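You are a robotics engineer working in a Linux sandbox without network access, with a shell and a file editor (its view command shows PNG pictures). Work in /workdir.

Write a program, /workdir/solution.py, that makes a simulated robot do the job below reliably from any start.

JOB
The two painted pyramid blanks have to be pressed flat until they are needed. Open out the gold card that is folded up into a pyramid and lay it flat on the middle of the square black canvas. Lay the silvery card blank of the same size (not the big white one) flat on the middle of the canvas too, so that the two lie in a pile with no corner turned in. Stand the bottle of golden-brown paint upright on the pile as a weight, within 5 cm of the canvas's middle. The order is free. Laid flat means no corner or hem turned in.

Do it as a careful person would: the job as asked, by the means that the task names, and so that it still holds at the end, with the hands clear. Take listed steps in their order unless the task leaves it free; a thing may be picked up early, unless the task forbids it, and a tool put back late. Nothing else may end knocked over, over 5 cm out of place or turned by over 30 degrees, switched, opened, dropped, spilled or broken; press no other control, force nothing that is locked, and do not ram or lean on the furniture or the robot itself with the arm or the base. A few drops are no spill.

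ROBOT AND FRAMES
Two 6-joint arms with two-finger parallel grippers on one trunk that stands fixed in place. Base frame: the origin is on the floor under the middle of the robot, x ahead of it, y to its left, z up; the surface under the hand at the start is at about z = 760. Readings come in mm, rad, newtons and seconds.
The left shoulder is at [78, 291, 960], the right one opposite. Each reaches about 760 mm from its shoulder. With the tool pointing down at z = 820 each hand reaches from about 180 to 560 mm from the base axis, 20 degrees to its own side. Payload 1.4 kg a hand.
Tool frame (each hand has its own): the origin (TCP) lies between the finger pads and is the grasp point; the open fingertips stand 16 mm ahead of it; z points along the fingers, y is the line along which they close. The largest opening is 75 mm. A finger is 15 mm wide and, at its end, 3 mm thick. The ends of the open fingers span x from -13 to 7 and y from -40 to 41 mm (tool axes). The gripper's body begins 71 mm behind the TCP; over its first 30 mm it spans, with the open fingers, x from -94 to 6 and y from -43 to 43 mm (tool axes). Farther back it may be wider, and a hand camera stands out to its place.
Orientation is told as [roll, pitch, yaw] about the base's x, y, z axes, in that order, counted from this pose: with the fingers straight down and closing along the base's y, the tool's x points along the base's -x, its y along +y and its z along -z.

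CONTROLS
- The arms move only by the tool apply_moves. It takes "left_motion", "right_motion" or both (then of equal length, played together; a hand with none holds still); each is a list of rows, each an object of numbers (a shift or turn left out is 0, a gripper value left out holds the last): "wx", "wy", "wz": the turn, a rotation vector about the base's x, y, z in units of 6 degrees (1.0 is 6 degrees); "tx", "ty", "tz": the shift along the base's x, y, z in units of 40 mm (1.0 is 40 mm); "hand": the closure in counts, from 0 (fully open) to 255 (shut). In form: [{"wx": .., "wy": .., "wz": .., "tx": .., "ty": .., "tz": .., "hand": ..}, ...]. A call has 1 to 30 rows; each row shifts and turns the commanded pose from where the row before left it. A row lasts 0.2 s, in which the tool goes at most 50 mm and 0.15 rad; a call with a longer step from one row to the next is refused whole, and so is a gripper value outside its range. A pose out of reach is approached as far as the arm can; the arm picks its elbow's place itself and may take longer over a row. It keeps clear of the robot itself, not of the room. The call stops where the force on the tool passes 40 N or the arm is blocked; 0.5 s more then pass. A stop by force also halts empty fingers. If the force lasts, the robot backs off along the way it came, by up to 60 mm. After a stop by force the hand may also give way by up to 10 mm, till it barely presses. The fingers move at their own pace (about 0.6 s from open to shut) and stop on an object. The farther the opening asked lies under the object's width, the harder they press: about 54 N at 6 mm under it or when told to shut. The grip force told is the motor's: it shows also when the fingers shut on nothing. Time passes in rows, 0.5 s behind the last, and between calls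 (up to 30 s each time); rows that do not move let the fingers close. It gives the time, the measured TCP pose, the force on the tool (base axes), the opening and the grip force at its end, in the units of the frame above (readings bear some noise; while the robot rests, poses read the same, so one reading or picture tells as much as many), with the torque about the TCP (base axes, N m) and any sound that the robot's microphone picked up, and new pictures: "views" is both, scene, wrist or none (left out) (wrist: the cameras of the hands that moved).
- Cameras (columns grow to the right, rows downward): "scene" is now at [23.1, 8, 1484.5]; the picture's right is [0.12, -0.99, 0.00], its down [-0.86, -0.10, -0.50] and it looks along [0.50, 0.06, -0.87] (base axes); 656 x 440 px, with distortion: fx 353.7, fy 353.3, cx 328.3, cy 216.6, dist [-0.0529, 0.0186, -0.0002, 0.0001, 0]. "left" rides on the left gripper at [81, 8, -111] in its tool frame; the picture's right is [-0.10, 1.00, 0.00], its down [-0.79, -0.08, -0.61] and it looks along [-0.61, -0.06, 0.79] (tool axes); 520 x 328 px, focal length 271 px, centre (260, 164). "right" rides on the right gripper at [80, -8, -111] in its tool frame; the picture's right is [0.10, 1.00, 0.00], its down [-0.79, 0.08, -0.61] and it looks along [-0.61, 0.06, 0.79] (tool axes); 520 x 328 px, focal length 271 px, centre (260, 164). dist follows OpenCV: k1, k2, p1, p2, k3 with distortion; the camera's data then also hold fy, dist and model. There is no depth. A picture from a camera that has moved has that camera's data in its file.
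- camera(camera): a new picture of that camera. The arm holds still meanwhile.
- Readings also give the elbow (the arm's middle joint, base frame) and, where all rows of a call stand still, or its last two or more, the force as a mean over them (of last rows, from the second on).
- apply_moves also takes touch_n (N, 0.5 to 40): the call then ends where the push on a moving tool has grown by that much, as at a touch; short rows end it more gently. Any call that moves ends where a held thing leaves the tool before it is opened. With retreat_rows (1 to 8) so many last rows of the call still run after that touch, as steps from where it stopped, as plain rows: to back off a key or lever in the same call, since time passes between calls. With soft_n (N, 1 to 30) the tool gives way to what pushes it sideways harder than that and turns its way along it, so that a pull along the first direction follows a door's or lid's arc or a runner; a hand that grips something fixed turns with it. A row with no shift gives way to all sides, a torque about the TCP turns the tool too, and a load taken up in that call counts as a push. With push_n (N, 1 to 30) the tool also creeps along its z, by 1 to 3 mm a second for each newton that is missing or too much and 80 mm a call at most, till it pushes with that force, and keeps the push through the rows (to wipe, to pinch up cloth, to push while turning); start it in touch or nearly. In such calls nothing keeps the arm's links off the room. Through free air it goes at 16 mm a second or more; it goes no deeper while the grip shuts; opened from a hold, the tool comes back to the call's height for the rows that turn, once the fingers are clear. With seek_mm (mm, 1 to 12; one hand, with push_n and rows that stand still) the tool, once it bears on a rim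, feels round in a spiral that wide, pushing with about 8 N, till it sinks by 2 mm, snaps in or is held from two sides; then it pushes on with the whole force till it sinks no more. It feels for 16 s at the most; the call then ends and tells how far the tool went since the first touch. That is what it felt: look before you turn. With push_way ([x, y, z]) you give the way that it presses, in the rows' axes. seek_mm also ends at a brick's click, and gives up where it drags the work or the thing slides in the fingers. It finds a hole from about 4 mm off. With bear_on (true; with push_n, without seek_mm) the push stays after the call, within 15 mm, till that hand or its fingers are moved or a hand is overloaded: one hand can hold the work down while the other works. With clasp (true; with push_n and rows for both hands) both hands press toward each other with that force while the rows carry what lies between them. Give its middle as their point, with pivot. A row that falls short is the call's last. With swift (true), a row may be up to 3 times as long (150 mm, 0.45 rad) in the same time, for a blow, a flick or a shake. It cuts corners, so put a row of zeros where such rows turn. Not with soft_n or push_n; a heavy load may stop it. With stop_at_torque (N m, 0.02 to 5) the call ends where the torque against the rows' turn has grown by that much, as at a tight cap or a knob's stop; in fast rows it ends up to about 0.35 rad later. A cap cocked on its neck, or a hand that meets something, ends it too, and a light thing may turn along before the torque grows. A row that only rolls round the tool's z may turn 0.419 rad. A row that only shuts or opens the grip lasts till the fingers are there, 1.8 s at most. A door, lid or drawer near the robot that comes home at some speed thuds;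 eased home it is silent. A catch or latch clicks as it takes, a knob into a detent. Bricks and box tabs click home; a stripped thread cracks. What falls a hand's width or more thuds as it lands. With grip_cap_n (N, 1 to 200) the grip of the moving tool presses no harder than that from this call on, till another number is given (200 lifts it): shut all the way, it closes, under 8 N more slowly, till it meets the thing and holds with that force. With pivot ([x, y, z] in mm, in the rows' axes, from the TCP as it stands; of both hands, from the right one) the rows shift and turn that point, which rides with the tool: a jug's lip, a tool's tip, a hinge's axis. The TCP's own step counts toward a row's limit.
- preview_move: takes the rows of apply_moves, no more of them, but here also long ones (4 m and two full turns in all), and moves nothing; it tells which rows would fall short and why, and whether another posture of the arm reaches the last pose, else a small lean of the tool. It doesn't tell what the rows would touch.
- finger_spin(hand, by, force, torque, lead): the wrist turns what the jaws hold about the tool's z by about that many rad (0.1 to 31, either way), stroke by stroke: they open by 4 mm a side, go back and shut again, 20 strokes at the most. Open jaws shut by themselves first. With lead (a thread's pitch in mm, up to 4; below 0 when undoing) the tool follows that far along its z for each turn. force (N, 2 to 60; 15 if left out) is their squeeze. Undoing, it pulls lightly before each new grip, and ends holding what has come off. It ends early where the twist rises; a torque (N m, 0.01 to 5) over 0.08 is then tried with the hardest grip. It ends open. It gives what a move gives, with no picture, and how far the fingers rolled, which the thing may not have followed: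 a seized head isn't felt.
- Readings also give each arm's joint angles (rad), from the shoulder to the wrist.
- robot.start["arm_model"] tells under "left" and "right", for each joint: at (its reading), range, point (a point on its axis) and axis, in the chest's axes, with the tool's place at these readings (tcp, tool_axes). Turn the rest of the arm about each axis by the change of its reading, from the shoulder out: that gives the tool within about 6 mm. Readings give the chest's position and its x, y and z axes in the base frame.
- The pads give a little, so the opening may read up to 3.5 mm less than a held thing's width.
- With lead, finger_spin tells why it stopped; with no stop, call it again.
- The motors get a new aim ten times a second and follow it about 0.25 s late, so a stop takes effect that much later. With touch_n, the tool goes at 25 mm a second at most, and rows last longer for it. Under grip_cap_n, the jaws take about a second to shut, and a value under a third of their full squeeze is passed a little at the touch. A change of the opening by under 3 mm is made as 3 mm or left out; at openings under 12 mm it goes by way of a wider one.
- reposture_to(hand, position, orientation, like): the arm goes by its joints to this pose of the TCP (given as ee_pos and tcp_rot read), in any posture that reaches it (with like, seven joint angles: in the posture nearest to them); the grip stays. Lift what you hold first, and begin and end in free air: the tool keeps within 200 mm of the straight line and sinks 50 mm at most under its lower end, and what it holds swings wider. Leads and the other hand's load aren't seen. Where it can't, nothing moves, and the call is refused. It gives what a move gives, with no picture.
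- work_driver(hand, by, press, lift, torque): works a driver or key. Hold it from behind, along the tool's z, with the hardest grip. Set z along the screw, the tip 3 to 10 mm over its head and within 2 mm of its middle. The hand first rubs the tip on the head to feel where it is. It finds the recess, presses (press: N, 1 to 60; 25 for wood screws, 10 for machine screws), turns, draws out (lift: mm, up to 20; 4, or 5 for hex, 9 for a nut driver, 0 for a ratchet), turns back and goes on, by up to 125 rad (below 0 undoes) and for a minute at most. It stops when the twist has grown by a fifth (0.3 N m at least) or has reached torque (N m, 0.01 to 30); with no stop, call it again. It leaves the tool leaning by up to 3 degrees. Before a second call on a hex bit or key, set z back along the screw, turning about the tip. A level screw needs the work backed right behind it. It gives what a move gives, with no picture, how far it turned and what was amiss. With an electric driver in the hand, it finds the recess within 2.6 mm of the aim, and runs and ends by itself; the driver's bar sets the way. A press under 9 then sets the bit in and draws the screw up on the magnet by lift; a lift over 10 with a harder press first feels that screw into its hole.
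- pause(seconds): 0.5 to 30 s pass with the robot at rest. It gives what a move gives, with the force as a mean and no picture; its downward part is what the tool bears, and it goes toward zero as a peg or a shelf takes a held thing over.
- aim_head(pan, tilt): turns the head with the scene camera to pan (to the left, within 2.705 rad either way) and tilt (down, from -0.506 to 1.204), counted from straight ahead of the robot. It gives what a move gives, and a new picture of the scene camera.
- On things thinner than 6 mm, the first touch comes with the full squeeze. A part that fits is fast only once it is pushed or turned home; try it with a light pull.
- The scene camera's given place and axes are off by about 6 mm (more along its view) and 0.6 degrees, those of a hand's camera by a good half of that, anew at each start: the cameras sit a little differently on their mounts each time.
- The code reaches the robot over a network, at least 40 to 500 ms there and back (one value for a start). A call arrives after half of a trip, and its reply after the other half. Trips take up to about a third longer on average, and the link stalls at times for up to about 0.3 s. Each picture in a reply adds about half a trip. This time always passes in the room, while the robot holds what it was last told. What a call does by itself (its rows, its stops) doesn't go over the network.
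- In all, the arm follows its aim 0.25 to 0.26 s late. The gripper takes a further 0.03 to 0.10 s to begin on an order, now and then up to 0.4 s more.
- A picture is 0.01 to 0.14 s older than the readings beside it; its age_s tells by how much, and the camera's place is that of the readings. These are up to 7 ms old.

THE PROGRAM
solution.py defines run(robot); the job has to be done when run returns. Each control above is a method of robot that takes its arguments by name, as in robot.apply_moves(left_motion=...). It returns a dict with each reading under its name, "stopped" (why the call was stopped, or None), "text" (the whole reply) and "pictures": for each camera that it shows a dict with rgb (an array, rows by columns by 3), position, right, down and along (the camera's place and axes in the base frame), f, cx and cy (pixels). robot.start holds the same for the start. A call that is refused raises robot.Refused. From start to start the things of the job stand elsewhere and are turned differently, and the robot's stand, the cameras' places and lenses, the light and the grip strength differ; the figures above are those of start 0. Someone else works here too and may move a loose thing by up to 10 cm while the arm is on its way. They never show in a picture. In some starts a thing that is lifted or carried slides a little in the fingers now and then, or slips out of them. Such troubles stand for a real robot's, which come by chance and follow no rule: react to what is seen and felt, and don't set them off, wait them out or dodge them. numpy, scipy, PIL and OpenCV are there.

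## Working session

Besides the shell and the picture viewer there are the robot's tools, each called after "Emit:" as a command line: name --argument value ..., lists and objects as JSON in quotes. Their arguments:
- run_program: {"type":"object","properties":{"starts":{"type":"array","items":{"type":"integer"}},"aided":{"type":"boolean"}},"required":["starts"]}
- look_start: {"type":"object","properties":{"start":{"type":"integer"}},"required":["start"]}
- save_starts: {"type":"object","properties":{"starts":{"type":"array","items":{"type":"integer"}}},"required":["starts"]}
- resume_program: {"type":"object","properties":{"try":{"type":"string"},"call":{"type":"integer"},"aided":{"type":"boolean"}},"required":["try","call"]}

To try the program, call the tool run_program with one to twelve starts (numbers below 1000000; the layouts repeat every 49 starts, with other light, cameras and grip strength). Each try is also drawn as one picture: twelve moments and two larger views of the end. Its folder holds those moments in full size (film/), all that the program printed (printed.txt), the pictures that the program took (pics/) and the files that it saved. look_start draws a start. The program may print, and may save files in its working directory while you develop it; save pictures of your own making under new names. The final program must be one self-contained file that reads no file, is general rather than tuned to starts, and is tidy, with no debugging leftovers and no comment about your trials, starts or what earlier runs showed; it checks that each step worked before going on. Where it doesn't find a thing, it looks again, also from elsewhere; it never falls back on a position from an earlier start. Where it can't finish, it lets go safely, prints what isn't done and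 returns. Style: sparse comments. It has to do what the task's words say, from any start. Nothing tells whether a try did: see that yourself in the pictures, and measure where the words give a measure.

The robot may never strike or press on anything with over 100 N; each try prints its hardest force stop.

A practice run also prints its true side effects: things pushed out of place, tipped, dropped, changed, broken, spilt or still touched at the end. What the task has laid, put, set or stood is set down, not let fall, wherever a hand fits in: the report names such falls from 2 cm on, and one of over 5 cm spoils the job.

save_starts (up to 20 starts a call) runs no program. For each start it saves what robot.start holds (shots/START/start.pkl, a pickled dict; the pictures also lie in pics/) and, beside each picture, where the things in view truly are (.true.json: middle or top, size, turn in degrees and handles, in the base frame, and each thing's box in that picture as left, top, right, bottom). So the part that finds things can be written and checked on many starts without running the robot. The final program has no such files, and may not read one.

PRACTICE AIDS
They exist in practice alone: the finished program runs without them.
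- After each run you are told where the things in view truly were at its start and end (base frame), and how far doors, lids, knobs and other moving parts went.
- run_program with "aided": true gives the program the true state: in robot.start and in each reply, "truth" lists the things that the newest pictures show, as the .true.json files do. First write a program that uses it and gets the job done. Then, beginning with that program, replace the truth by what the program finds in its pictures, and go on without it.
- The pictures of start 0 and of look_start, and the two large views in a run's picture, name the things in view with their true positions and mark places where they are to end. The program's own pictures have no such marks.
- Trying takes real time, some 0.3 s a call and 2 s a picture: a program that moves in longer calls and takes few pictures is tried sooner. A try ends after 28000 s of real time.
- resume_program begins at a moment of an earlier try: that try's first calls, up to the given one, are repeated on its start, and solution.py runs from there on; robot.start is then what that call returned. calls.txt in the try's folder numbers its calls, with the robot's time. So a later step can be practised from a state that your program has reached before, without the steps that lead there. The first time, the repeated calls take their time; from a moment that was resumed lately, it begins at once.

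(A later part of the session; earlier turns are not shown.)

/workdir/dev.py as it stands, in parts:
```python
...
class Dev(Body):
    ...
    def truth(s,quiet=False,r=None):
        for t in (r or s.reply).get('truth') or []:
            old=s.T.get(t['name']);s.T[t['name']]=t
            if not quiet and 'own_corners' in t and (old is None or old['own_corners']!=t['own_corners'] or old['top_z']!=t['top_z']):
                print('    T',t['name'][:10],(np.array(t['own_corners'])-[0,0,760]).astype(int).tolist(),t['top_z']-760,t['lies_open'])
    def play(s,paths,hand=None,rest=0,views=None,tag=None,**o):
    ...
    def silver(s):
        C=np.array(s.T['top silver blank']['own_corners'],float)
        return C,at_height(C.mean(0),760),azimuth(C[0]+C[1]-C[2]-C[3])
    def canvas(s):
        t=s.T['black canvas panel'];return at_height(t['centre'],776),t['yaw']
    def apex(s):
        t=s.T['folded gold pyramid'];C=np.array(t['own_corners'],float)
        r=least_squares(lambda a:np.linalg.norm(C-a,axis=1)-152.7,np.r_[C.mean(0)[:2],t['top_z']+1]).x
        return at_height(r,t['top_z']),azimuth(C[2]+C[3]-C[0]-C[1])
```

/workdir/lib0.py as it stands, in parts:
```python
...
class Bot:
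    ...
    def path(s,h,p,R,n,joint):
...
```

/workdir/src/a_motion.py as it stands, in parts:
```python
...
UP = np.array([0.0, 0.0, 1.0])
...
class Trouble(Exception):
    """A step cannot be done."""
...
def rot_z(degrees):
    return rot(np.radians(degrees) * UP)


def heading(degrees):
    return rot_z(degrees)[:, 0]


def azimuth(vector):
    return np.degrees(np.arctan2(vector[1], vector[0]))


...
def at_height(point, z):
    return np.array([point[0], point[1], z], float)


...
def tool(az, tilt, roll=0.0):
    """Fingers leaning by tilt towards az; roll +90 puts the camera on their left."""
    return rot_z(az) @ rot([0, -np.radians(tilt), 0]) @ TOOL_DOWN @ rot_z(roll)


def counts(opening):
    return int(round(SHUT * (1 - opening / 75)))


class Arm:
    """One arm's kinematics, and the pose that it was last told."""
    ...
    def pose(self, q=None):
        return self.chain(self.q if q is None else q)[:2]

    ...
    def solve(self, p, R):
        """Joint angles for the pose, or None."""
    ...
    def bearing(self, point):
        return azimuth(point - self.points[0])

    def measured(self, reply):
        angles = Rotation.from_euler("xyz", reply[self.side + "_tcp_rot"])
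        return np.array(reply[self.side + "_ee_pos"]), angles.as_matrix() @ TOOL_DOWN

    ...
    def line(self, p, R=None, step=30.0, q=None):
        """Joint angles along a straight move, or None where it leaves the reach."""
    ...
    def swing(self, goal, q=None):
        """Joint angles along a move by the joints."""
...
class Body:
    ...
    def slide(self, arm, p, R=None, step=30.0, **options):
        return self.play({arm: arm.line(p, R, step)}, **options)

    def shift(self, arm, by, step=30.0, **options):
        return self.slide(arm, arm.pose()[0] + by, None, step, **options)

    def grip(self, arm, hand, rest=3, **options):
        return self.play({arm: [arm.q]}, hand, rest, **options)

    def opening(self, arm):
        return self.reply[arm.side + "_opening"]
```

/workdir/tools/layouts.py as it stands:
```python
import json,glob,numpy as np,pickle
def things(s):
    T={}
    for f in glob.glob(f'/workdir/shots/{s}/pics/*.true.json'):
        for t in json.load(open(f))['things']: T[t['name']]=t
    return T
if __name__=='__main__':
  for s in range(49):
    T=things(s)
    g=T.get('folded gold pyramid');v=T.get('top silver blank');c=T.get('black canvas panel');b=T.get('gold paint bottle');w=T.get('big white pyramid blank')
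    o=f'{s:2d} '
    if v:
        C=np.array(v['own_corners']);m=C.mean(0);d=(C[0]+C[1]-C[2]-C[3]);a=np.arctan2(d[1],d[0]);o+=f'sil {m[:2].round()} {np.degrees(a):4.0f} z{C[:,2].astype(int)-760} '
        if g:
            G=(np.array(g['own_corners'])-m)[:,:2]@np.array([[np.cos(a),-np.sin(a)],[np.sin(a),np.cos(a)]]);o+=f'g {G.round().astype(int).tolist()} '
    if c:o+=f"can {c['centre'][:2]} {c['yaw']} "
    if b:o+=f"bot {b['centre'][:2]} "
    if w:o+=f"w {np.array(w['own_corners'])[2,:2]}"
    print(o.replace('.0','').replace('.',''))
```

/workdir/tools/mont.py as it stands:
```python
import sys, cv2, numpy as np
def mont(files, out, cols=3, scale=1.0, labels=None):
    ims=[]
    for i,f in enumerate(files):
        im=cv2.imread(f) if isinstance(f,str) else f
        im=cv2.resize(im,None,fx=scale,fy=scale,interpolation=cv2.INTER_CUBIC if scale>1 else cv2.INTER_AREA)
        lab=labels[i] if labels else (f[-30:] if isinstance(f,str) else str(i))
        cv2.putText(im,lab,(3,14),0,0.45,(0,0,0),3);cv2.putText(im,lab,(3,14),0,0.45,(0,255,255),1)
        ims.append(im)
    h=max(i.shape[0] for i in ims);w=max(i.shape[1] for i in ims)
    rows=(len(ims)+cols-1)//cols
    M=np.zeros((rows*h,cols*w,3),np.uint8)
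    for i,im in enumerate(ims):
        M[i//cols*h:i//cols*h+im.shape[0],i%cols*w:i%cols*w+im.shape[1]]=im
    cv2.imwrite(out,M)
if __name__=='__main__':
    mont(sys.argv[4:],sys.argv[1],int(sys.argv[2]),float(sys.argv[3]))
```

View /workdir/view/a.png

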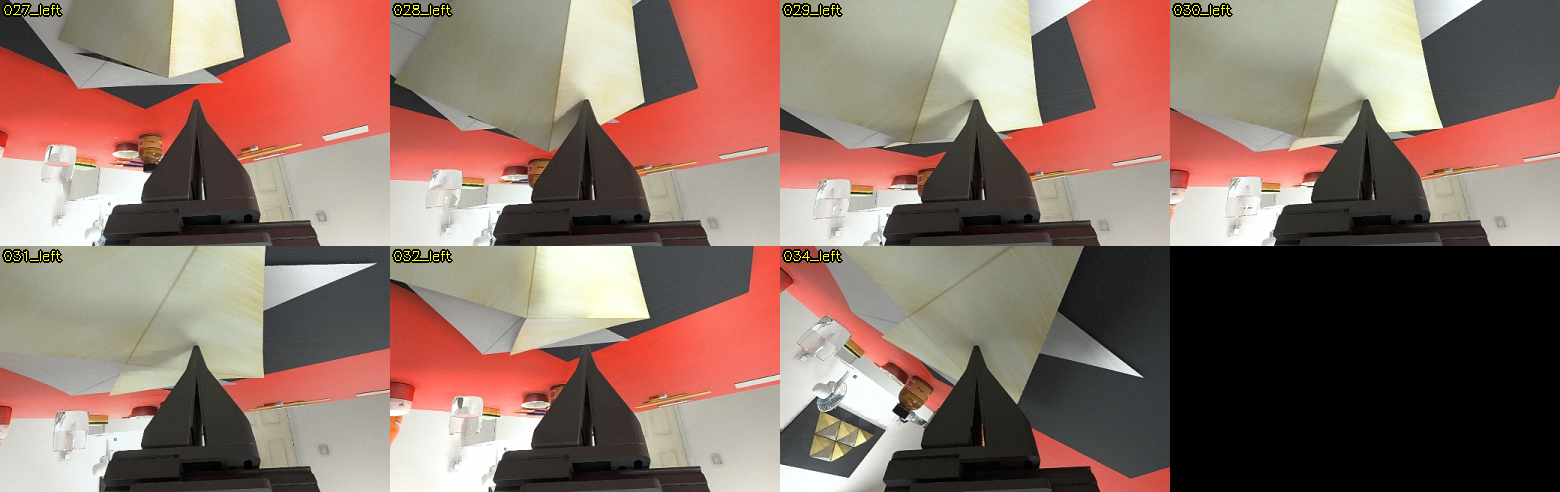

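```bash
cd /workdir
cat > /tmp/feas.py <<'E'
import sys;sys.path.insert(0,'/workdir');sys.path.insert(0,'/workdir/tools')
from dev import *
from layouts import things
st=pickle.load(open('/workdir/shots/0/start.pkl','rb'))
arms={1:Arm(st,'right'),-1:Arm(st,'left')}
SPH=np.array([[0,0,0,14],[-15,0,-35,28],[-44,0,-86,60],[-44,0,-140,40],[-44,0,-175,42],[88,0,-120,30],[35,0,-115,20.]])
def clear(p,R,bot):
    c=p+SPH[:,:3]@R.T;r=SPH[:,3]
    d=np.hypot(*(c[:,:2]-bot).T)
    b=np.minimum(np.hypot(np.maximum(d-32,0),np.maximum(c[:,2]-835,0)),np.hypot(np.maximum(d-19,0),np.maximum(c[:,2]-859,0)))-r
    pl=np.hypot(np.maximum(c[:,0]-170,0),np.maximum(c[:,2]-870,0))-r
    return b.min(),pl.min()
for s in range(49):
    T=things(s)
    if 'gold paint bottle' not in T: continue
    C=np.array(T['top silver blank']['own_corners']);m=at_height(C.mean(0),801);a=azimuth(C[0]+C[1]-C[2]-C[3])
    cen=at_height(T['black canvas panel']['centre'],801);bot=np.array(T['gold paint bottle']['centre'][:2])
    out=f'{s:2d} {cen[:2]} {bot} '
    for sg in (1,-1):
        arm=arms[sg];best=[];d0=a+45*sg;tr=azimuth(m-cen)
        m0=m+40*heading(a)
        for o in (0,15):
          for fin in np.arange(30,140,10)*sg:
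            if arm.solve(cen-142*heading(fin),tool(fin+o*sg,55,90*sg)) is None: continue
            for mid in (tr+sg*np.array([0,15,30,45])):
                cl=[]
                for t in np.linspace(0,1,15):
                    y=np.interp(t,[0,0.25,0.6,1],[d0,mid,mid,fin]);p=m0+(cen-m0)*min(1,t/0.9)-142*heading(y)
                    cl.append(clear(p,tool(y+o*sg,55,90*sg),bot))
                best.append((min(np.min(cl),60),int(fin),o,int(mid-tr)))
        ok=sorted({b[1] for b in best if b[0]>20})
        out+=f'| {"R" if sg>0 else "L"} {max(best)[0] if best else -99:4.0f} {ok[:1]+ok[-1:]}'.ljust(26)
    print(out)
E
time python3 /tmp/feas.py
```

```text
 0 [343.  19.] [ 597. -277.] | R   60 [80, 120]        | L    9 []               
 1 [378. 105.] [ 594. -261.] | R   60 [80, 110]        | L   52 [-110, -80]      
 2 [381. 165.] [ 715. -106.] | R   60 [70, 110]        | L   57 [-100, -80]      
 3 [353.  15.] [ 692. -254.] | R   60 [80, 120]        | L   26 [-120, -100]     
 4 [296.   1.] [ 543. -156.] | R  -12 []               | L  -30 []               
 5 [415.  56.] [ 667. -150.] | R   60 [60, 110]        | L   59 [-100, -70]      
 6 [327.  16.] [ 647. -166.] | R   -2 []               | L   29 [-120, -100]     
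 7 [285.   1.] [ 703. -250.] | R   33 [100, 120]       | L  -30 []               
 8 [303.  25.] [ 622. -195.] | R   42 [100, 120]       | L  -30 []               
 9 [362. -93.] [ 681. -335.] | R   60 [80, 110]        | L    9 []               
10 [312.  -2.] [ 762. -267.] | R   60 [90, 120]        | L  -16 []               
11 [ 474. -112.] [672. -29.] | R   29 [30, 90]         | L   20 []               
12 [269.  28.] [ 485. -202.] | R  -20 []               | L  -30 []               
13 [387.  95.] [ 747. -178.] | R   60 [70, 110]        | L   54 [-100, -80]      
14 [385. -37.] [ 691. -281.] | R   60 [70, 110]        | L   21 [-110, -110]     
15 [387.  45.] [ 747. -212.] | R   60 [70, 110]        | L   42 [-110, -80]      
16 [352. 102.] [ 732. -223.] | R   60 [80, 120]        | L   38 [-110, -90]      
17 [386. 182.] [478. -40.] | R   -4 []               | L   60 [-100, -70]      
18 [363.  39.] [ 680. -185.] | R   60 [80, 120]        | L   40 [-110, -90]      
19 [366.   4.] [ 629. -228.] | R   60 [70, 110]        | L   -9 []               
20 [344.  28.] [ 497. -301.] | R   44 [80, 120]        | L    9 []               
21 [352.  -2.] [ 734. -167.] | R   60 [80, 120]        | L    1 []               
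22 [291.  23.] [ 389. -265.] | R    1 []               | L  -30 []               
23 [293.  40.] [ 392. -249.] | R    1 []               | L  -20 []               
24 [285.  -6.] [ 522. -220.] | R   -8 []               | L  -30 []               
25 [367.  32.] [ 727. -221.] | R   60 [70, 110]        | L   12 []               
26 [339. -18.] [ 591. -220.] | R   47 [90, 120]        | L  -11 []               
27 [387.  55.] [ 749. -196.] | R   60 [70, 110]        | L   45 [-110, -80]      
30 [351.   2.] [ 582. -251.] | R   27 [100, 110]       | L   40 [-120, -90]      
31 [276.  74.] [ 410. -191.] | R  -10 []               | L  -19 []               
32 [361. -39.] [ 622. -183.] | R   44 [80, 110]        | L    9 []               
33 [296.  40.] [ 464. -186.] | R  -17 []               | L  -18 []               
34 [399.  41.] [ 619. -212.] | R   60 [70, 110]        | L   48 [-110, -80]      
35 [376. 106.] [ 523. -167.] | R   37 [80, 90]         | L   37 [-110, -80]      
36 [355.  28.] [ 628. -379.] | R   58 [90, 120]        | L   50 [-110, -90]      
37 [369.  81.] [ 756. -197.] | R   60 [80, 110]        | L   42 [-110, -90]      
38 [355. -23.] [ 622. -122.] | R   19 []               | L    8 []               
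39 [275.  16.] [ 449. -318.] | R   18 []               | L  -30 []               
40 [318.   4.] [ 433. -305.] | R   13 []               | L  -16 []               
41 [367. -34.] [ 557. -285.] | R   49 [80, 100]        | L    9 []               
42 [375.   6.] [ 502. -239.] | R   27 [80, 80]         | L   23 [-110, -100]     
43 [326. -50.] [ 653. -174.] | R   43 [90, 120]        | L  -22 []               
44 [395.  53.] [ 671. -103.] | R   38 [80, 110]        | L   49 [-110, -80]      
45 [351.  39.] [ 621. -219.] | R   36 [80, 120]        | L   33 [-110, -90]      
46 [392.  71.] [ 491. -234.] | R   31 [70, 80]         | L   53 [-110, -80]      
47 [291.  27.] [ 544. -281.] | R   25 [110, 120]       | L  -26 []               
48 [ 447. -100.] [ 736. -203.] | R   60 [50, 100]        | L   19 []               
real	0m18.811s
user	0m18.139s
sys	0m0.210s
```

```bash
cd /workdir && cat runs/015_start0/calls.txt | head -12; cat > solution.py <<'E'
import sys
sys.path.insert(0,'/workdir')
from dev import *
def run(robot):
    b=Dev(robot,resume='015_start0',verbose=False)
    L,Rt=b.left,b.right
    p0,R0=Rt.pose();C,m,a=b.silver();az=azimuth(R0[:,2]);print(az,a)
    for z,tilt,roll in ((801,55,90),(801,55,100),(801,55,110),(801,65,100),(820,65,90),(820,65,100),(820,65,108),(820,75,100),(835,65,100),(835,65,90),(820,55,100),(801,55,90)):
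        b.slide(Rt,at_height(p0,z),tool(az,tilt,roll),step=10,views='wrist')
        C,m,a=b.silver();A,g=b.apex()
        print(z,tilt,roll,'z',C[:,2]-760,'gold',np.array(b.T['folded gold pyramid']['own_corners'])[:,2]-760,(rot_z(-a)@(A-m)).round(),round(g-a),round(a))
E
```

```text
1 3.0 s apply_moves
2 4.2 s aim_head
3 9.5 s apply_moves
4 11.5 s apply_moves
5 16.6 s apply_moves
6 18.7 s apply_moves
7 22.0 s apply_moves
8 23.9 s apply_moves
9 25.1 s apply_moves
10 30.4 s apply_moves
11 31.6 s apply_moves
12 34.5 s apply_moves
```

Emit:
resume_program --try "015_start0" --call 11 --aided true

```text
start 0: the program ran to its end; ended at 50 s after 12 calls; force stops 0; side effects: silver blank is still touched; picture: runs/017_start0/film.png
truly, at the start (base frame, mm): folded gold pyramid middle [726.0, 142.0, 792.0], its own corners [[603.0, 150.0, 767.0], [603.0, 141.0, 767.0], [789.0, 32.0, 762.0], [795.0, 248.0, 762.0]], 73% lying open; middle of the canvas top [343.0, 19.0, 775.0], turned -5.0 degrees; top silver blank middle [672.0, 139.0, 764.0], its own corners [[774.0, 1.0, 764.0], [828.0, 210.0, 761.0], [615.0, 263.0, 767.0], [558.0, 59.0, 766.0]], 100% lying open; gold paint bottle middle [597.0, -277.0, 807.0], turned 134.0 degrees; black canvas panel middle [343.0, 19.0, 768.0], turned -5.0 degrees; gold paint cap middle [597.0, -277.0, 849.0], turned 134.0 degrees; dial middle [290.0, -470.0, 808.0], turned to 0.0 degrees (shut 0.0, open 355.0); kitchen timer middle [290.0, -470.0, 777.0], turned 100.0 degrees
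truly, at the end (base frame, mm): folded gold pyramid middle [728.0, 151.0, 788.0], its own corners [[604.0, 166.0, 762.0], [602.0, 145.0, 763.0], [791.0, 41.0, 760.0], [800.0, 256.0, 760.0]], 75% lying open; middle of the canvas top [343.0, 19.0, 775.0], turned -5.0 degrees; top silver blank middle [675.0, 134.0, 765.0], its own corners [[767.0, -10.0, 767.0], [835.0, 195.0, 760.0], [625.0, 261.0, 763.0], [562.0, 69.0, 805.0]], 100% lying open; gold paint bottle middle [597.0, -277.0, 807.0], turned 134.0 degrees; black canvas panel middle [343.0, 19.0, 768.0], turned -5.0 degrees; gold paint cap middle [597.0, -277.0, 849.0], turned 134.0 degrees; big white pyramid blank middle [564.0, 436.0, 761.0], its own corners [[426.0, 594.0, 762.0], [361.0, 334.0, 761.0], [656.0, 286.0, 764.0], [698.0, 545.0, 765.0]], 100% lying open; dish of white glue middle [515.0, 725.0, 774.0], turned 90.0 degrees
truly, parts that move: dial turns from 0 (shut) to 355 (open) degrees: 0 at the start, 0 to 0 on the way, 0 at the end
45.489499371620816 -18.68191186034826
801 55 90 z [ 8.  0.  4. 42.] gold [2. 3. 0. 0.] [21. 19. 87.] 18 -19
801 55 100 z [ 3.  0.  4. 44.] gold [3. 5. 0. 0.] [21. 20. 87.] 18 -21
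801 55 110 z [ 1.  1.  3. 46.] gold [5. 8. 0. 0.] [21. 24. 88.] 19 -25
801 65 100 z [ 1.  0.  3. 39.] gold [6. 9. 0. 0.] [24. 24. 88.] 18 -21
820 65 90 z [12.  0.  3. 54.] gold [15. 19.  0.  0.] [28. 25. 91.] 18 -19
820 65 100 z [ 1.  0.  6. 58.] gold [21. 25.  0.  0.] [31. 26. 93.] 18 -21
820 65 108 z [ 1.  1.  7. 59.] gold [22. 26.  0.  0.] [30. 29. 93.] 18 -22
820 75 100 z [ 1.  1. 12. 55.] gold [26. 31.  0.  0.] [33. 31. 94.] 18 -20
835 65 100 z [ 0.  0.  9. 73.] gold [29. 38.  0.  0.] [34. 38. 95.] 20 -22
835 65 90 z [13.  0.  5. 71.] gold [29. 38.  0.  0.] [34. 38. 95.] 19 -21
820 55 100 z [ 7.  0.  3. 66.] gold [13. 21.  0.  0.] [26. 36. 90.] 19 -22
801 55 90 z [ 7.  0.  3. 45.] gold [2. 3. 0. 0.] [24. 32. 86.] 17 -19
```

```bash
cd /workdir
cat > exp1.py <<'E'
import sys
sys.path.insert(0,'/workdir')
from dev import *
SPH=np.array([[0,0,0,14],[-15,0,-35,28],[-44,0,-86,60],[-44,0,-140,40],[-44,0,-175,42],[88,0,-120,30],[35,0,-115,20.]])
REC=[]
def rec(b,tag):
    P={k:{a:(cv2.imencode('.png',v)[1] if a=='rgb' else v) for a,v in p.items()} for k,p in b.reply['pictures'].items()}
    REC.append((tag,P,copy.deepcopy(b.T),{k:v for k,v in b.reply.items() if k not in('pictures','truth','text')}));pickle.dump(REC,open('rec.pkl','wb'))
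def travel(b,goals,**o):
    P={}
    for arm,(p,R) in goals.items():
        p=np.array(p,float);p0,R0=arm.pose();path=[arm.q]
        if p0[2]<930: path+=arm.line(at_height(p0,935),step=35) or []
        q=arm.solve(at_height(p,max(p[2],935)),R)
        if q is None: raise Trouble('travel')
        path+=arm.swing(q,path[-1]);path+=arm.line(p,step=30,q=path[-1]);P[arm]=path[1:]
    return b.play(P,**o)
def park(b):
    travel(b,{b.left:([260,470,1020],tool(35,15)),b.right:([260,-470,1020],tool(-35,15))})
    b.reply=b.robot.aim_head(pan=0.0,tilt=0.95);b.truth(True)
def sag(b,arm): return arm.measured(b.reply)[0][2]-arm.pose()[0][2]
def touch(b,arm,p,depth,**o):
    b.slide(arm,p+18*UP,step=15);free=sag(b,arm)
    for below in (2,8,14,20,26):
        b.slide(arm,p-below*UP,step=6);held=sag(b,arm)-free
        if held>3.5: break
    print('touch',arm.side,'free',round(free,1),'surface at',round(held-below,1))
    b.slide(arm,p+(held-below-depth)*UP,step=4,**o)
    return held-below
def inside(p,cen,yaw): return 135-abs((p-cen)@rot_z(yaw))[...,:2].max(-1)
def run(robot):
    b=Dev(robot,verbose=False);L,Rt=b.left,b.right
    park(b);rec(b,'survey')
    C,m,a=b.silver();cen,yaw=b.canvas();off=10
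    for room in range(0,130,10):
        c=C[3]+room*heading(a-10)
        if inside(c-np.outer(np.arange(0,81,10),heading(a+45+off)),cen,yaw).max()<-18: break
    print('room',room)
    pin=m+rot_z(a)@[-75,62,0];R=tool(L.bearing(pin)-25,42,60);pl=pin-16*R[:,2]
    goals={L:(pl+40*UP,R)}
    if room:
        pr=m+rot_z(a)@[-72,-68,0];R2=tool(Rt.bearing(pr)+10,42,90);pr=pr-16*R2[:,2];goals[Rt]=(pr+40*UP,R2)
    travel(b,goals,hand=255)
    touch(b,L,pl,8,tag='pin')
    if room:
        touch(b,Rt,pr,8,tag='pin2');D=room*heading(a-10)
        b.play({L:L.line(L.pose()[0]+D,step=8),Rt:Rt.line(Rt.pose()[0]+D,step=8)},tag='room',views='wrist')
        b.shift(Rt,45*UP,views='wrist')
        C2,m2,a2=b.silver();print('room result',(m2-m-D).round(),round(a2-a),(C2[3]-C[3]-D).round())
    else: b.grip(L,255,rest=0,views='wrist')
    C,m,a=b.silver()
    az=a+45+off;d=heading(az);w=30;Rs=tool(az,57,90);tip=Rs@np.array([2,-np.sign(Rs[2,1])*w/2,16]);c=at_height(C[3],762)
    if room: b.slide(Rt,c-22*d-tip+40*UP,Rs,hand=counts(w),views='wrist')
    else: travel(b,{Rt:(c-22*d-tip+40*UP,Rs)},hand=counts(w),views='wrist')
    rec(b,'hover')
    touch(b,Rt,c-22*d-tip,1.5,views='wrist',tag='down');rec(b,'down')
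    b.shift(Rt,48*d,step=4,views='wrist',tag='push');rec(b,'push')
    b.shift(Rt,6*UP,hand=255,rest=4,views='wrist',tag='grip');rec(b,'grip')
    if b.opening(Rt)<0.5: return
    b.shift(L,[-20,20,50]);travel(b,{L:([260,470,1020],tool(35,15))})
    p=at_height(Rt.pose()[0],803);b.slide(Rt,p,step=10,views='wrist',tag='lift')
    C,m,a=b.silver();arm=m-at_height(p,760)
    for s,turn in ((0.2,0),(0.35,0),(0.45,5),(0.55,30),(0.75,55),(1,70)):
        b.slide(Rt,at_height(m+s*(cen-m),803)-rot_z(turn)@arm,rot_z(turn)@Rs,step=12,views='both',tag='c');rec(b,'carry')
        C2,m2,a2=b.silver();A,g=b.apex();print('   ',s,'z',C2[:,2]-760,'off',(m2-m-s*(cen-m))[:2].round(),round(a2-a-turn),'gold',(rot_z(-a2)@(A-m2)).round(),round(g-a2),'canvas',(b.canvas()[0]-cen)[:2])
    end=Rt.pose()[0]
    b.slide(Rt,at_height(end,796),hand=counts(16),rest=3)
    b.shift(Rt,-40*heading(az+70),step=10)
    park(b);rec(b,'placed')
    C,m,a=b.silver();print('silver off',(m-cen).round(),a+45,'apex',b.apex())
E
cp exp1.py solution.py
```

```text
(no output)
```

Emit:
run_program --starts '[1,13,5,16,3]' --aided true

```text
start 1: the program ran to its end; ended at 31 s after 17 calls; force stops 1, the hardest at 40 N; side effects: silver blank is still touched; picture: runs/018_start1/film.png
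truly, at the start (base frame, mm): folded gold pyramid middle [726.0, 142.0, 792.0], its own corners [[603.0, 150.0, 767.0], [603.0, 141.0, 767.0], [789.0, 32.0, 762.0], [795.0, 248.0, 762.0]], 73% lying open; middle of the canvas top [378.0, 105.0, 775.0], turned -94.0 degrees; top silver blank middle [672.0, 139.0, 764.0], its own corners [[774.0, 1.0, 764.0], [828.0, 210.0, 761.0], [615.0, 264.0, 767.0], [558.0, 59.0, 766.0]], 100% lying open; gold paint bottle middle [594.0, -261.0, 807.0], turned -169.0 degrees; black canvas panel middle [378.0, 105.0, 768.0], turned -94.0 degrees; gold paint cap middle [594.0, -261.0, 849.0], turned -169.0 degrees; dial middle [290.0, -470.0, 808.0], turned to 0.0 degrees (shut 0.0, open 355.0); kitchen timer middle [290.0, -470.0, 777.0], turned 100.0 degrees; big white pyramid blank middle [564.0, 436.0, 761.0], its own corners [[425.0, 594.0, 762.0], [361.0, 334.0, 761.0], [656.0, 286.0, 764.0], [698.0, 545.0, 765.0]], 100% lying open
truly, at the end (base frame, mm): folded gold pyramid middle [736.0, 142.0, 789.0], its own corners [[613.0, 152.0, 761.0], [612.0, 139.0, 763.0], [799.0, 32.0, 760.0], [806.0, 248.0, 761.0]], 75% lying open; middle of the canvas top [378.0, 105.0, 775.0], turned -94.0 degrees; top silver blank middle [708.0, 137.0, 761.0], its own corners [[806.0, -4.0, 761.0], [866.0, 204.0, 761.0], [654.0, 263.0, 762.0], [591.0, 60.0, 763.0]], 100% lying open; black canvas panel middle [378.0, 105.0, 768.0], turned -94.0 degrees; big white pyramid blank middle [564.0, 436.0, 761.0], its own corners [[425.0, 594.0, 762.0], [361.0, 334.0, 761.0], [656.0, 286.0, 764.0], [698.0, 545.0, 765.0]], 100% lying open; eraser middle [970.0, -150.0, 766.0], turned 90.0 degrees; dish of gold paint middle [590.0, -380.0,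 774.0], turned 90.0 degrees; dish of silver paint middle [690.0, -380.0, 774.0], turned 90.0 degrees; mount board offcut middle [1100.0, 150.0, 761.0], turned 90.0 degrees
truly, parts that move: dial turns from 0 (shut) to 355 (open) degrees: 0 at the start, 0 to 0 on the way, 0 at the end
room 30
touch left free -3.0 surface at 16.3
pin l t=15.1 [628. 218. 780.] err [ 6. -3.  7.] rot [-0.  -2.1 -0.8] F [ 4. -0. -2.] o 0.0 
touch right free -3.6 surface at 16.7
pin2 r t=18.9 [599.  78. 781.] err [4. 4. 6.] rot [ 1.  -1.1  0.2] F [ 3.  2. -2.] o 0.0 
room l t=20.3 [655. 206. 780.] err [ 2. -0.  6.] rot [-0.4 -1.1 -0.2] F [-8.  1.  3.] o 0.0 
room r t=20.3 [627.  66. 781.] err [ 1.  5. 10.] rot [ 1.5 -1.1  0.6] F [-11.  -3.   2.] o 0.0 
room result [4. 5. 0.] -2 [ 1. 11. -3.]
touch right free 7.8 surface at 4.1
down r t=26.4 [566.  39. 786.] err [ 5.  3. 11.] rot [ 0.9 -1.7 -0.3] F [ 3.  2. -1.] o 30.0 
push r t=29.3 [604.  68. 786.] err [ -5. -15.  12.] rot [ 0.5 -1.  -0.7] F [1. 0. 0.] o 30.0 STOP stopped in row 11 (right hand): the force on the tool passed its limit at 40 N (the readings are from after the stop); the commanded pose is now the measured one
grip r t=31.0 [598.  53. 804.] err [-2. -2. -7.] rot [-0.5  0.8 -0. ] F [ 4.  2. -4.] o 0.0

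start 13: the program crashed; ended at 19 s after 9 calls; force stops 0; side effects: silver blank is still touched; picture: runs/018_start13/film.png
truly, at the start (base frame, mm): folded gold pyramid middle [726.0, 142.0, 792.0], its own corners [[603.0, 150.0, 767.0], [603.0, 141.0, 767.0], [789.0, 32.0, 762.0], [795.0, 248.0, 762.0]], 73% lying open; middle of the canvas top [387.0, 95.0, 775.0], turned -2.0 degrees; top silver blank middle [672.0, 139.0, 764.0], its own corners [[774.0, 1.0, 764.0], [828.0, 210.0, 761.0], [615.0, 263.0, 767.0], [558.0, 59.0, 766.0]], 100% lying open; gold paint bottle middle [747.0, -178.0, 807.0], turned -55.0 degrees; black canvas panel middle [387.0, 95.0, 768.0], turned -2.0 degrees; dial middle [290.0, -470.0, 808.0], turned to 0.0 degrees (shut 0.0, open 355.0); kitchen timer middle [290.0, -470.0, 777.0], turned 100.0 degrees; dish of gold paint middle [590.0, -380.0, 774.0], turned 90.0 degrees
truly, at the end (base frame, mm): folded gold pyramid middle [726.0, 142.0, 792.0], its own corners [[603.0, 150.0, 767.0], [603.0, 141.0, 767.0], [789.0, 32.0, 762.0], [795.0, 248.0, 762.0]], 73% lying open; middle of the canvas top [387.0, 95.0, 775.0], turned -2.0 degrees; top silver blank middle [679.0, 136.0, 761.0], its own corners [[775.0, -6.0, 761.0], [838.0, 201.0, 761.0], [628.0, 263.0, 761.0], [561.0, 61.0, 761.0]], 100% lying open; gold paint bottle middle [747.0, -178.0, 807.0], turned -55.0 degrees; black canvas panel middle [387.0, 95.0, 768.0], turned -2.0 degrees; big white pyramid blank middle [564.0, 436.0, 761.0], its own corners [[426.0, 594.0, 762.0], [361.0, 334.0, 761.0], [656.0, 286.0, 764.0], [698.0, 545.0, 765.0]], 100% lying open; gold paint cap middle [747.0, -178.0, 849.0], turned -55.0 degrees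; eraser middle [970.0, -150.0, 766.0], turned 90.0 degrees
truly, parts that move: dial turns from 0 (shut) to 355 (open) degrees: 0 at the start, 0 to 0 on the way, 0 at the end
room 50
touch left free -1.3 surface at 15.0
pin l t=14.9 [628. 218. 779.] err [ 6. -1.  9.] rot [-0.2 -2.2 -0.3] F [ 2.  0. -1.] o 0.0 
touch right free -1.6 surface at 1.7
pin2 r t=18.5 [599.  78. 766.] err [-0.  5.  7.] rot [ 0.7 -0.3  0.3] F [-8. -4.  4.] o 0.0 
Traceback (most recent call last):
  File "solution.py", line 47, in run
    b.play({L:L.line(L.pose()[0]+D,step=8),Rt:Rt.line(Rt.pose()[0]+D,step=8)},tag='room',views='wrist')
    ~~~~~~^^^^^^^^^^^^^^^^^^^^^^^^^^^^^^^^^^^^^^^^^^^^^^^^^^^^^^^^^^^^^^^^^^^^^^^^^^^^^^^^^^^^^^^^^^^^^
  File "/workdir/dev.py", line 22, in play
    ok=Body.play(s,paths,hand,rest,views,**o)
  File "/workdir/src/a_motion.py", line 167, in play
    raise Trouble("a pose is out of reach")
a_motion.Trouble: a pose is out of reach

start 5: the program crashed; ended at 18 s after 9 calls; force stops 0; side effects: silver blank is still touched; picture: runs/018_start5/film.png
truly, at the start (base frame, mm): folded gold pyramid middle [726.0, 142.0, 789.0], its own corners [[602.0, 151.0, 762.0], [602.0, 139.0, 763.0], [789.0, 32.0, 760.0], [795.0, 248.0, 760.0]], 75% lying open; middle of the canvas top [415.0, 56.0, 775.0], turned -92.0 degrees; top silver blank middle [672.0, 139.0, 761.0], its own corners [[774.0, 1.0, 761.0], [828.0, 210.0, 760.0], [615.0, 263.0, 763.0], [557.0, 59.0, 763.0]], 100% lying open; gold paint bottle middle [667.0, -150.0, 807.0], turned 116.0 degrees; black canvas panel middle [415.0, 56.0, 768.0], turned -92.0 degrees; dial middle [290.0, -470.0, 808.0], turned to 0.0 degrees (shut 0.0, open 355.0); kitchen timer middle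 [290.0, -470.0, 777.0], turned 100.0 degrees
truly, at the end (base frame, mm): folded gold pyramid middle [731.0, 141.0, 788.0], its own corners [[607.0, 153.0, 761.0], [606.0, 136.0, 762.0], [795.0, 31.0, 760.0], [801.0, 247.0, 761.0]], 75% lying open; middle of the canvas top [415.0, 56.0, 775.0], turned -92.0 degrees; top silver blank middle [678.0, 139.0, 761.0], its own corners [[778.0, 1.0, 761.0], [834.0, 209.0, 760.0], [622.0, 265.0, 761.0], [562.0, 60.0, 761.0]], 100% lying open; gold paint bottle middle [667.0, -150.0, 807.0], turned 116.0 degrees; black canvas panel middle [415.0, 56.0, 768.0], turned -92.0 degrees; big white pyramid blank middle [564.0, 436.0, 761.0], its own corners [[426.0, 594.0, 762.0], [361.0, 334.0, 761.0], [656.0, 286.0, 764.0], [698.0, 545.0, 765.0]], 100% lying open; gold paint cap middle [667.0, -150.0, 849.0], turned 116.0 degrees; eraser middle [970.0, -150.0, 766.0], turned 90.0 degrees
truly, parts that move: dial turns from 0 (shut) to 355 (open) degrees: 0 at the start, 0 to 0 on the way, 0 at the end
room 80
touch left free -3.1 surface at 7.7
pin l t=14.6 [627. 218. 772.] err [ 3. -4.  6.] rot [-0.4 -1.  -0.5] F [-1. -0.  0.] o 0.0 
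touch right free -0.1 surface at 16.6
pin2 r t=18.4 [599.  78. 780.] err [ 1.  7. 11.] rot [ 1.5 -1.3  0.5] F [14.  7. -3.] o 0.0 
Traceback (most recent call last):
  File "solution.py", line 47, in run
    b.play({L:L.line(L.pose()[0]+D,step=8),Rt:Rt.line(Rt.pose()[0]+D,step=8)},tag='room',views='wrist')
    ~~~~~~^^^^^^^^^^^^^^^^^^^^^^^^^^^^^^^^^^^^^^^^^^^^^^^^^^^^^^^^^^^^^^^^^^^^^^^^^^^^^^^^^^^^^^^^^^^^^
  File "/workdir/dev.py", line 22, in play
    ok=Body.play(s,paths,hand,rest,views,**o)
  File "/workdir/src/a_motion.py", line 167, in play
    raise Trouble("a pose is out of reach")
a_motion.Trouble: a pose is out of reach

start 16: the program ran to its end; ended at 30 s after 17 calls; force stops 0; side effects: silver blank is still touched; picture: runs/018_start16/film.png
truly, at the start (base frame, mm): folded gold pyramid middle [726.0, 142.0, 792.0], its own corners [[603.0, 150.0, 767.0], [603.0, 141.0, 767.0], [789.0, 32.0, 762.0], [795.0, 248.0, 762.0]], 73% lying open; middle of the canvas top [352.0, 102.0, 775.0], turned -174.0 degrees; top silver blank middle [672.0, 139.0, 764.0], its own corners [[774.0, 1.0, 764.0], [828.0, 210.0, 761.0], [615.0, 264.0, 767.0], [558.0, 59.0, 766.0]], 100% lying open; gold paint bottle middle [732.0, -223.0, 807.0], turned -62.0 degrees; black canvas panel middle [352.0, 102.0, 768.0], turned -174.0 degrees; big white pyramid blank middle [564.0, 436.0, 761.0], its own corners [[425.0, 594.0, 762.0], [361.0, 334.0, 761.0], [656.0, 286.0, 764.0], [698.0, 545.0, 765.0]], 100% lying open
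truly, at the end (base frame, mm): folded gold pyramid middle [738.0, 151.0, 796.0], its own corners [[613.0, 159.0, 781.0], [608.0, 134.0, 795.0], [801.0, 45.0, 760.0], [803.0, 260.0, 760.0]], 79% lying open; middle of the canvas top [352.0, 102.0, 775.0], turned -174.0 degrees; top silver blank middle [709.0, 136.0, 768.0], its own corners [[806.0, -5.0, 761.0], [865.0, 208.0, 761.0], [651.0, 258.0, 762.0], [594.0, 67.0, 766.0]], 100% lying open; gold paint bottle middle [732.0, -223.0, 807.0], turned -62.0 degrees; big white pyramid blank middle [564.0, 436.0, 761.0], its own corners [[425.0, 594.0, 762.0], [361.0, 334.0, 761.0], [656.0, 286.0, 764.0], [698.0, 545.0, 765.0]], 100% lying open; black canvas panel middle [352.0, 102.0, 768.0], turned -174.0 degrees; gold paint cap middle [732.0, -223.0, 849.0], turned -62.0 degrees; eraser middle [970.0, -150.0, 766.0], turned 90.0 degrees; dish of gold paint middle [590.0, -380.0, 774.0], turned 90.0 degrees; dish of silver paint middle [690.0, -380.0, 774.0], turned 90.0 degrees; mount board offcut middle [1100.0, 150.0, 761.0], turned 90.0 degrees
truly, parts that move: dial turns from 0 (shut) to 355 (open) degrees: 0 at the start, 0 to 0 on the way, 0 at the end
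room 30
touch left free -4.8 surface at 7.5
pin l t=14.6 [628. 218. 771.] err [ 2. -2.  4.] rot [-0.1 -0.9 -0.3] F [ 3. -1.  0.] o 0.0 
touch right free -0.4 surface at 13.0
pin2 r t=17.9 [599.  78. 777.] err [ 3.  7. 10.] rot [ 1.4 -1.2  0.4] F [ 9.  5. -2.] o 0.0 
room l t=19.3 [655. 206. 771.] err [ 3. -1.  4.] rot [ 0.1 -0.8 -0.1] F [-8.  1.  2.] o 0.0 
room r t=19.3 [627.  66. 777.] err [ 9. 13. 32.] rot [ 3.4 -3.7  1.2] F [-12.  -5.   5.] o 0.0 
room result [2. 0. 0.] -4 [-3.  9. -3.]
touch right free 7.9 surface at 5.6
down r t=25.1 [561.  37. 787.] err [ 6.  4. 11.] rot [ 0.8 -2.  -0.1] F [ 4.  2. -2.] o 30.0 
push r t=28.3 [600.  66. 787.] err [ 6. -6. 10.] rot [ 0.1 -0.5 -0.4] F [-8. -6.  5.] o 30.0 
grip r t=29.9 [600.  66. 793.] err [-1. -4. -2.] rot [-0.6  0.4 -0.5] F [ 2. -0. -0.] o 0.0

start 3: the program ran to its end; ended at 31 s after 17 calls; force stops 0; side effects: silver blank is still touched; picture: runs/018_start3/film.png
truly, at the start (base frame, mm): folded gold pyramid middle [726.0, 92.0, 792.0], its own corners [[603.0, 100.0, 767.0], [603.0, 91.0, 767.0], [789.0, -18.0, 762.0], [795.0, 198.0, 762.0]], 73% lying open; middle of the canvas top [353.0, 15.0, 775.0], turned 13.0 degrees; top silver blank middle [672.0, 89.0, 764.0], its own corners [[774.0, -49.0, 764.0], [828.0, 160.0, 761.0], [615.0, 214.0, 767.0], [558.0, 9.0, 766.0]], 100% lying open; gold paint bottle middle [692.0, -254.0, 807.0], turned -77.0 degrees; black canvas panel middle [353.0, 15.0, 768.0], turned 13.0 degrees; dial middle [290.0, -520.0, 808.0], turned to 0.0 degrees (shut 0.0, open 355.0); kitchen timer middle [290.0, -520.0, 777.0], turned 100.0 degrees; gold paint cap middle [692.0, -254.0, 849.0], turned -77.0 degrees
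truly, at the end (base frame, mm): folded gold pyramid middle [752.0, 106.0, 788.0], its own corners [[629.0, 108.0, 761.0], [629.0, 95.0, 761.0], [823.0, 2.0, 760.0], [814.0, 217.0, 761.0]], 75% lying open; middle of the canvas top [353.0, 15.0, 775.0], turned 13.0 degrees; top silver blank middle [727.0, 96.0, 761.0], its own corners [[837.0, -36.0, 762.0], [879.0, 176.0, 761.0], [663.0, 217.0, 761.0], [618.0, 11.0, 772.0]], 100% lying open; gold paint bottle middle [692.0, -254.0, 807.0], turned -77.0 degrees; big white pyramid blank middle [564.0, 386.0, 761.0], its own corners [[425.0, 544.0, 762.0], [361.0, 284.0, 761.0], [656.0, 236.0, 764.0], [698.0, 495.0, 765.0]], 100% lying open; black canvas panel middle [353.0, 15.0, 768.0], turned 13.0 degrees; gold paint cap middle [692.0, -254.0, 849.0], turned -77.0 degrees; eraser middle [970.0, -200.0, 766.0], turned 90.0 degrees; dish of silver paint middle [690.0, -430.0, 774.0], turned 90.0 degrees; mount board offcut middle [1100.0, 100.0, 761.0], turned 90.0 degrees
truly, parts that move: dial turns from 0 (shut) to 355 (open) degrees: 0 at the start, 0 to 0 on the way, 0 at the end
room 40
touch left free -1.7 surface at 10.2
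pin l t=14.0 [628. 169. 774.] err [ 4. -5.  8.] rot [-0.2 -1.5 -0.6] F [1. 0. 0.] o 0.0 
touch right free -3.2 surface at 13.0
pin2 r t=17.5 [599.  29. 777.] err [2. 4. 7.] rot [ 1.1 -1.4  0.4] F [ 4.  1. -1.] o 0.0 
room l t=19.3 [665. 152. 774.] err [ 4. -1.  7.] rot [-0.2 -0.9 -0.3] F [-9.  1.  3.] o 0.0 
room r t=19.3 [635.  12. 777.] err [0. 2. 5.] rot [ 0.9 -0.6  0.4] F [-11.  -4.   2.] o 0.0 
room result [7. 4. 0.] -1 [ 5.  7. -3.]
touch right free -0.5 surface at 8.5
down r t=25.4 [579. -20. 790.] err [1. 0. 3.] rot [ 1.  -0.4  0.5] F [ 2.  1. -2.] o 29.9 
push r t=28.7 [616.  11. 790.] err [  3. -10.   3.] rot [-0.5  0.1 -0.8] F [-8. -6.  5.] o 29.9 
grip r t=30.4 [616.  11. 796.] err [-1. -5. -4.] rot [-0.8  0.8 -0.8] F [ 5. -0.  0.] o 0.0
```

```bash
cd /workdir && cat > tools/rec.py <<'E'
import sys,glob,pickle,cv2,numpy as np,re
sys.path.insert(0,'/workdir/tools')
from mont import mont
def load(pattern,tags,cam):
    out=[]
    for r in sorted(glob.glob('/workdir/runs/'+pattern+'*')):
        try: R=pickle.load(open(r+'/rec.pkl','rb'))
        except Exception: continue
        for tag,P,T,rep in R:
            if re.fullmatch(tags,tag) and cam in P:
                p=dict(P[cam]);p['rgb']=cv2.imdecode(p['rgb'],1);out.append((r.split('/')[-1],tag,p,T,rep))
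    return out
if __name__=='__main__':
    # pattern tags cam cols scale [x0 y0 x1 y1]
    D=load(*sys.argv[1:4]);box=list(map(int,sys.argv[6:10]))
    ims=[d[2]['rgb'][:,:,::-1].copy() for d in D]
    if box: ims=[i[box[1]:box[3],box[0]:box[2]] for i in ims]
    mont(ims,'/workdir/view/a.png',int(sys.argv[4]),float(sys.argv[5]),[d[0].replace('start','')+' '+d[1] for d in D])
E
python3 tools/rec.py 018 'hover|down|push|grip' right 4 1.5 140 20 380 220; python3 - <<'E'
import sys;sys.path.insert(0,'/workdir/tools')
from rec import *
for r,tag,p,T,rep in load('018','hover|down|push|grip','right'):
    print(r,tag,T['top silver blank']['own_corners'][2:],rep['right_ee_pos'],rep['right_contact_force'])
E
```

```text
018_start1 hover [[652.0, 260.0, 761.0], [586.0, 57.0, 763.0]] [564.7, 37.0, 816.9] [8.1, 4.1, -3.3]
018_start1 down [[653.0, 260.0, 761.0], [586.0, 58.0, 763.0]] [570.8, 41.2, 796.6] [3.3, 1.7, -0.8]
018_start1 push [[654.0, 263.0, 763.0], [590.0, 59.0, 764.0]] [598.2, 53.5, 797.7] [0.6, 0.5, 0.0]
018_start1 grip [[654.0, 263.0, 762.0], [591.0, 60.0, 763.0]] [595.8, 51.7, 796.5] [4.5, 2.5, -3.6]
018_start16 hover [[653.0, 256.0, 761.0], [582.0, 55.0, 763.0]] [560.8, 37.0, 816.8] [7.6, 3.4, -4.1]
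018_start16 down [[653.0, 256.0, 761.0], [582.0, 55.0, 763.0]] [567.8, 40.9, 798.2] [4.5, 1.9, -1.7]
018_start16 push [[651.0, 258.0, 762.0], [593.0, 58.0, 764.0]] [605.7, 59.8, 797.1] [-7.9, -5.7, 4.6]
018_start16 grip [[651.0, 258.0, 762.0], [594.0, 67.0, 766.0]] [599.1, 62.1, 791.1] [1.6, -0.2, -0.4]
018_start3 hover [[661.0, 203.0, 761.0], [599.0, -1.0, 763.0]] [578.2, -19.8, 820.2] [7.7, 1.2, -4.7]
018_start3 down [[661.0, 203.0, 761.0], [599.0, -1.0, 763.0]] [580.4, -19.4, 793.1] [1.6, 0.8, -2.2]
018_start3 push [[660.0, 209.0, 761.0], [615.0, 2.0, 763.0]] [618.8, 0.8, 792.9] [-7.7, -5.7, 4.7]
018_start3 grip [[663.0, 217.0, 761.0], [618.0, 11.0, 772.0]] [615.3, 5.2, 792.1] [4.7, -0.4, 0.0]
```

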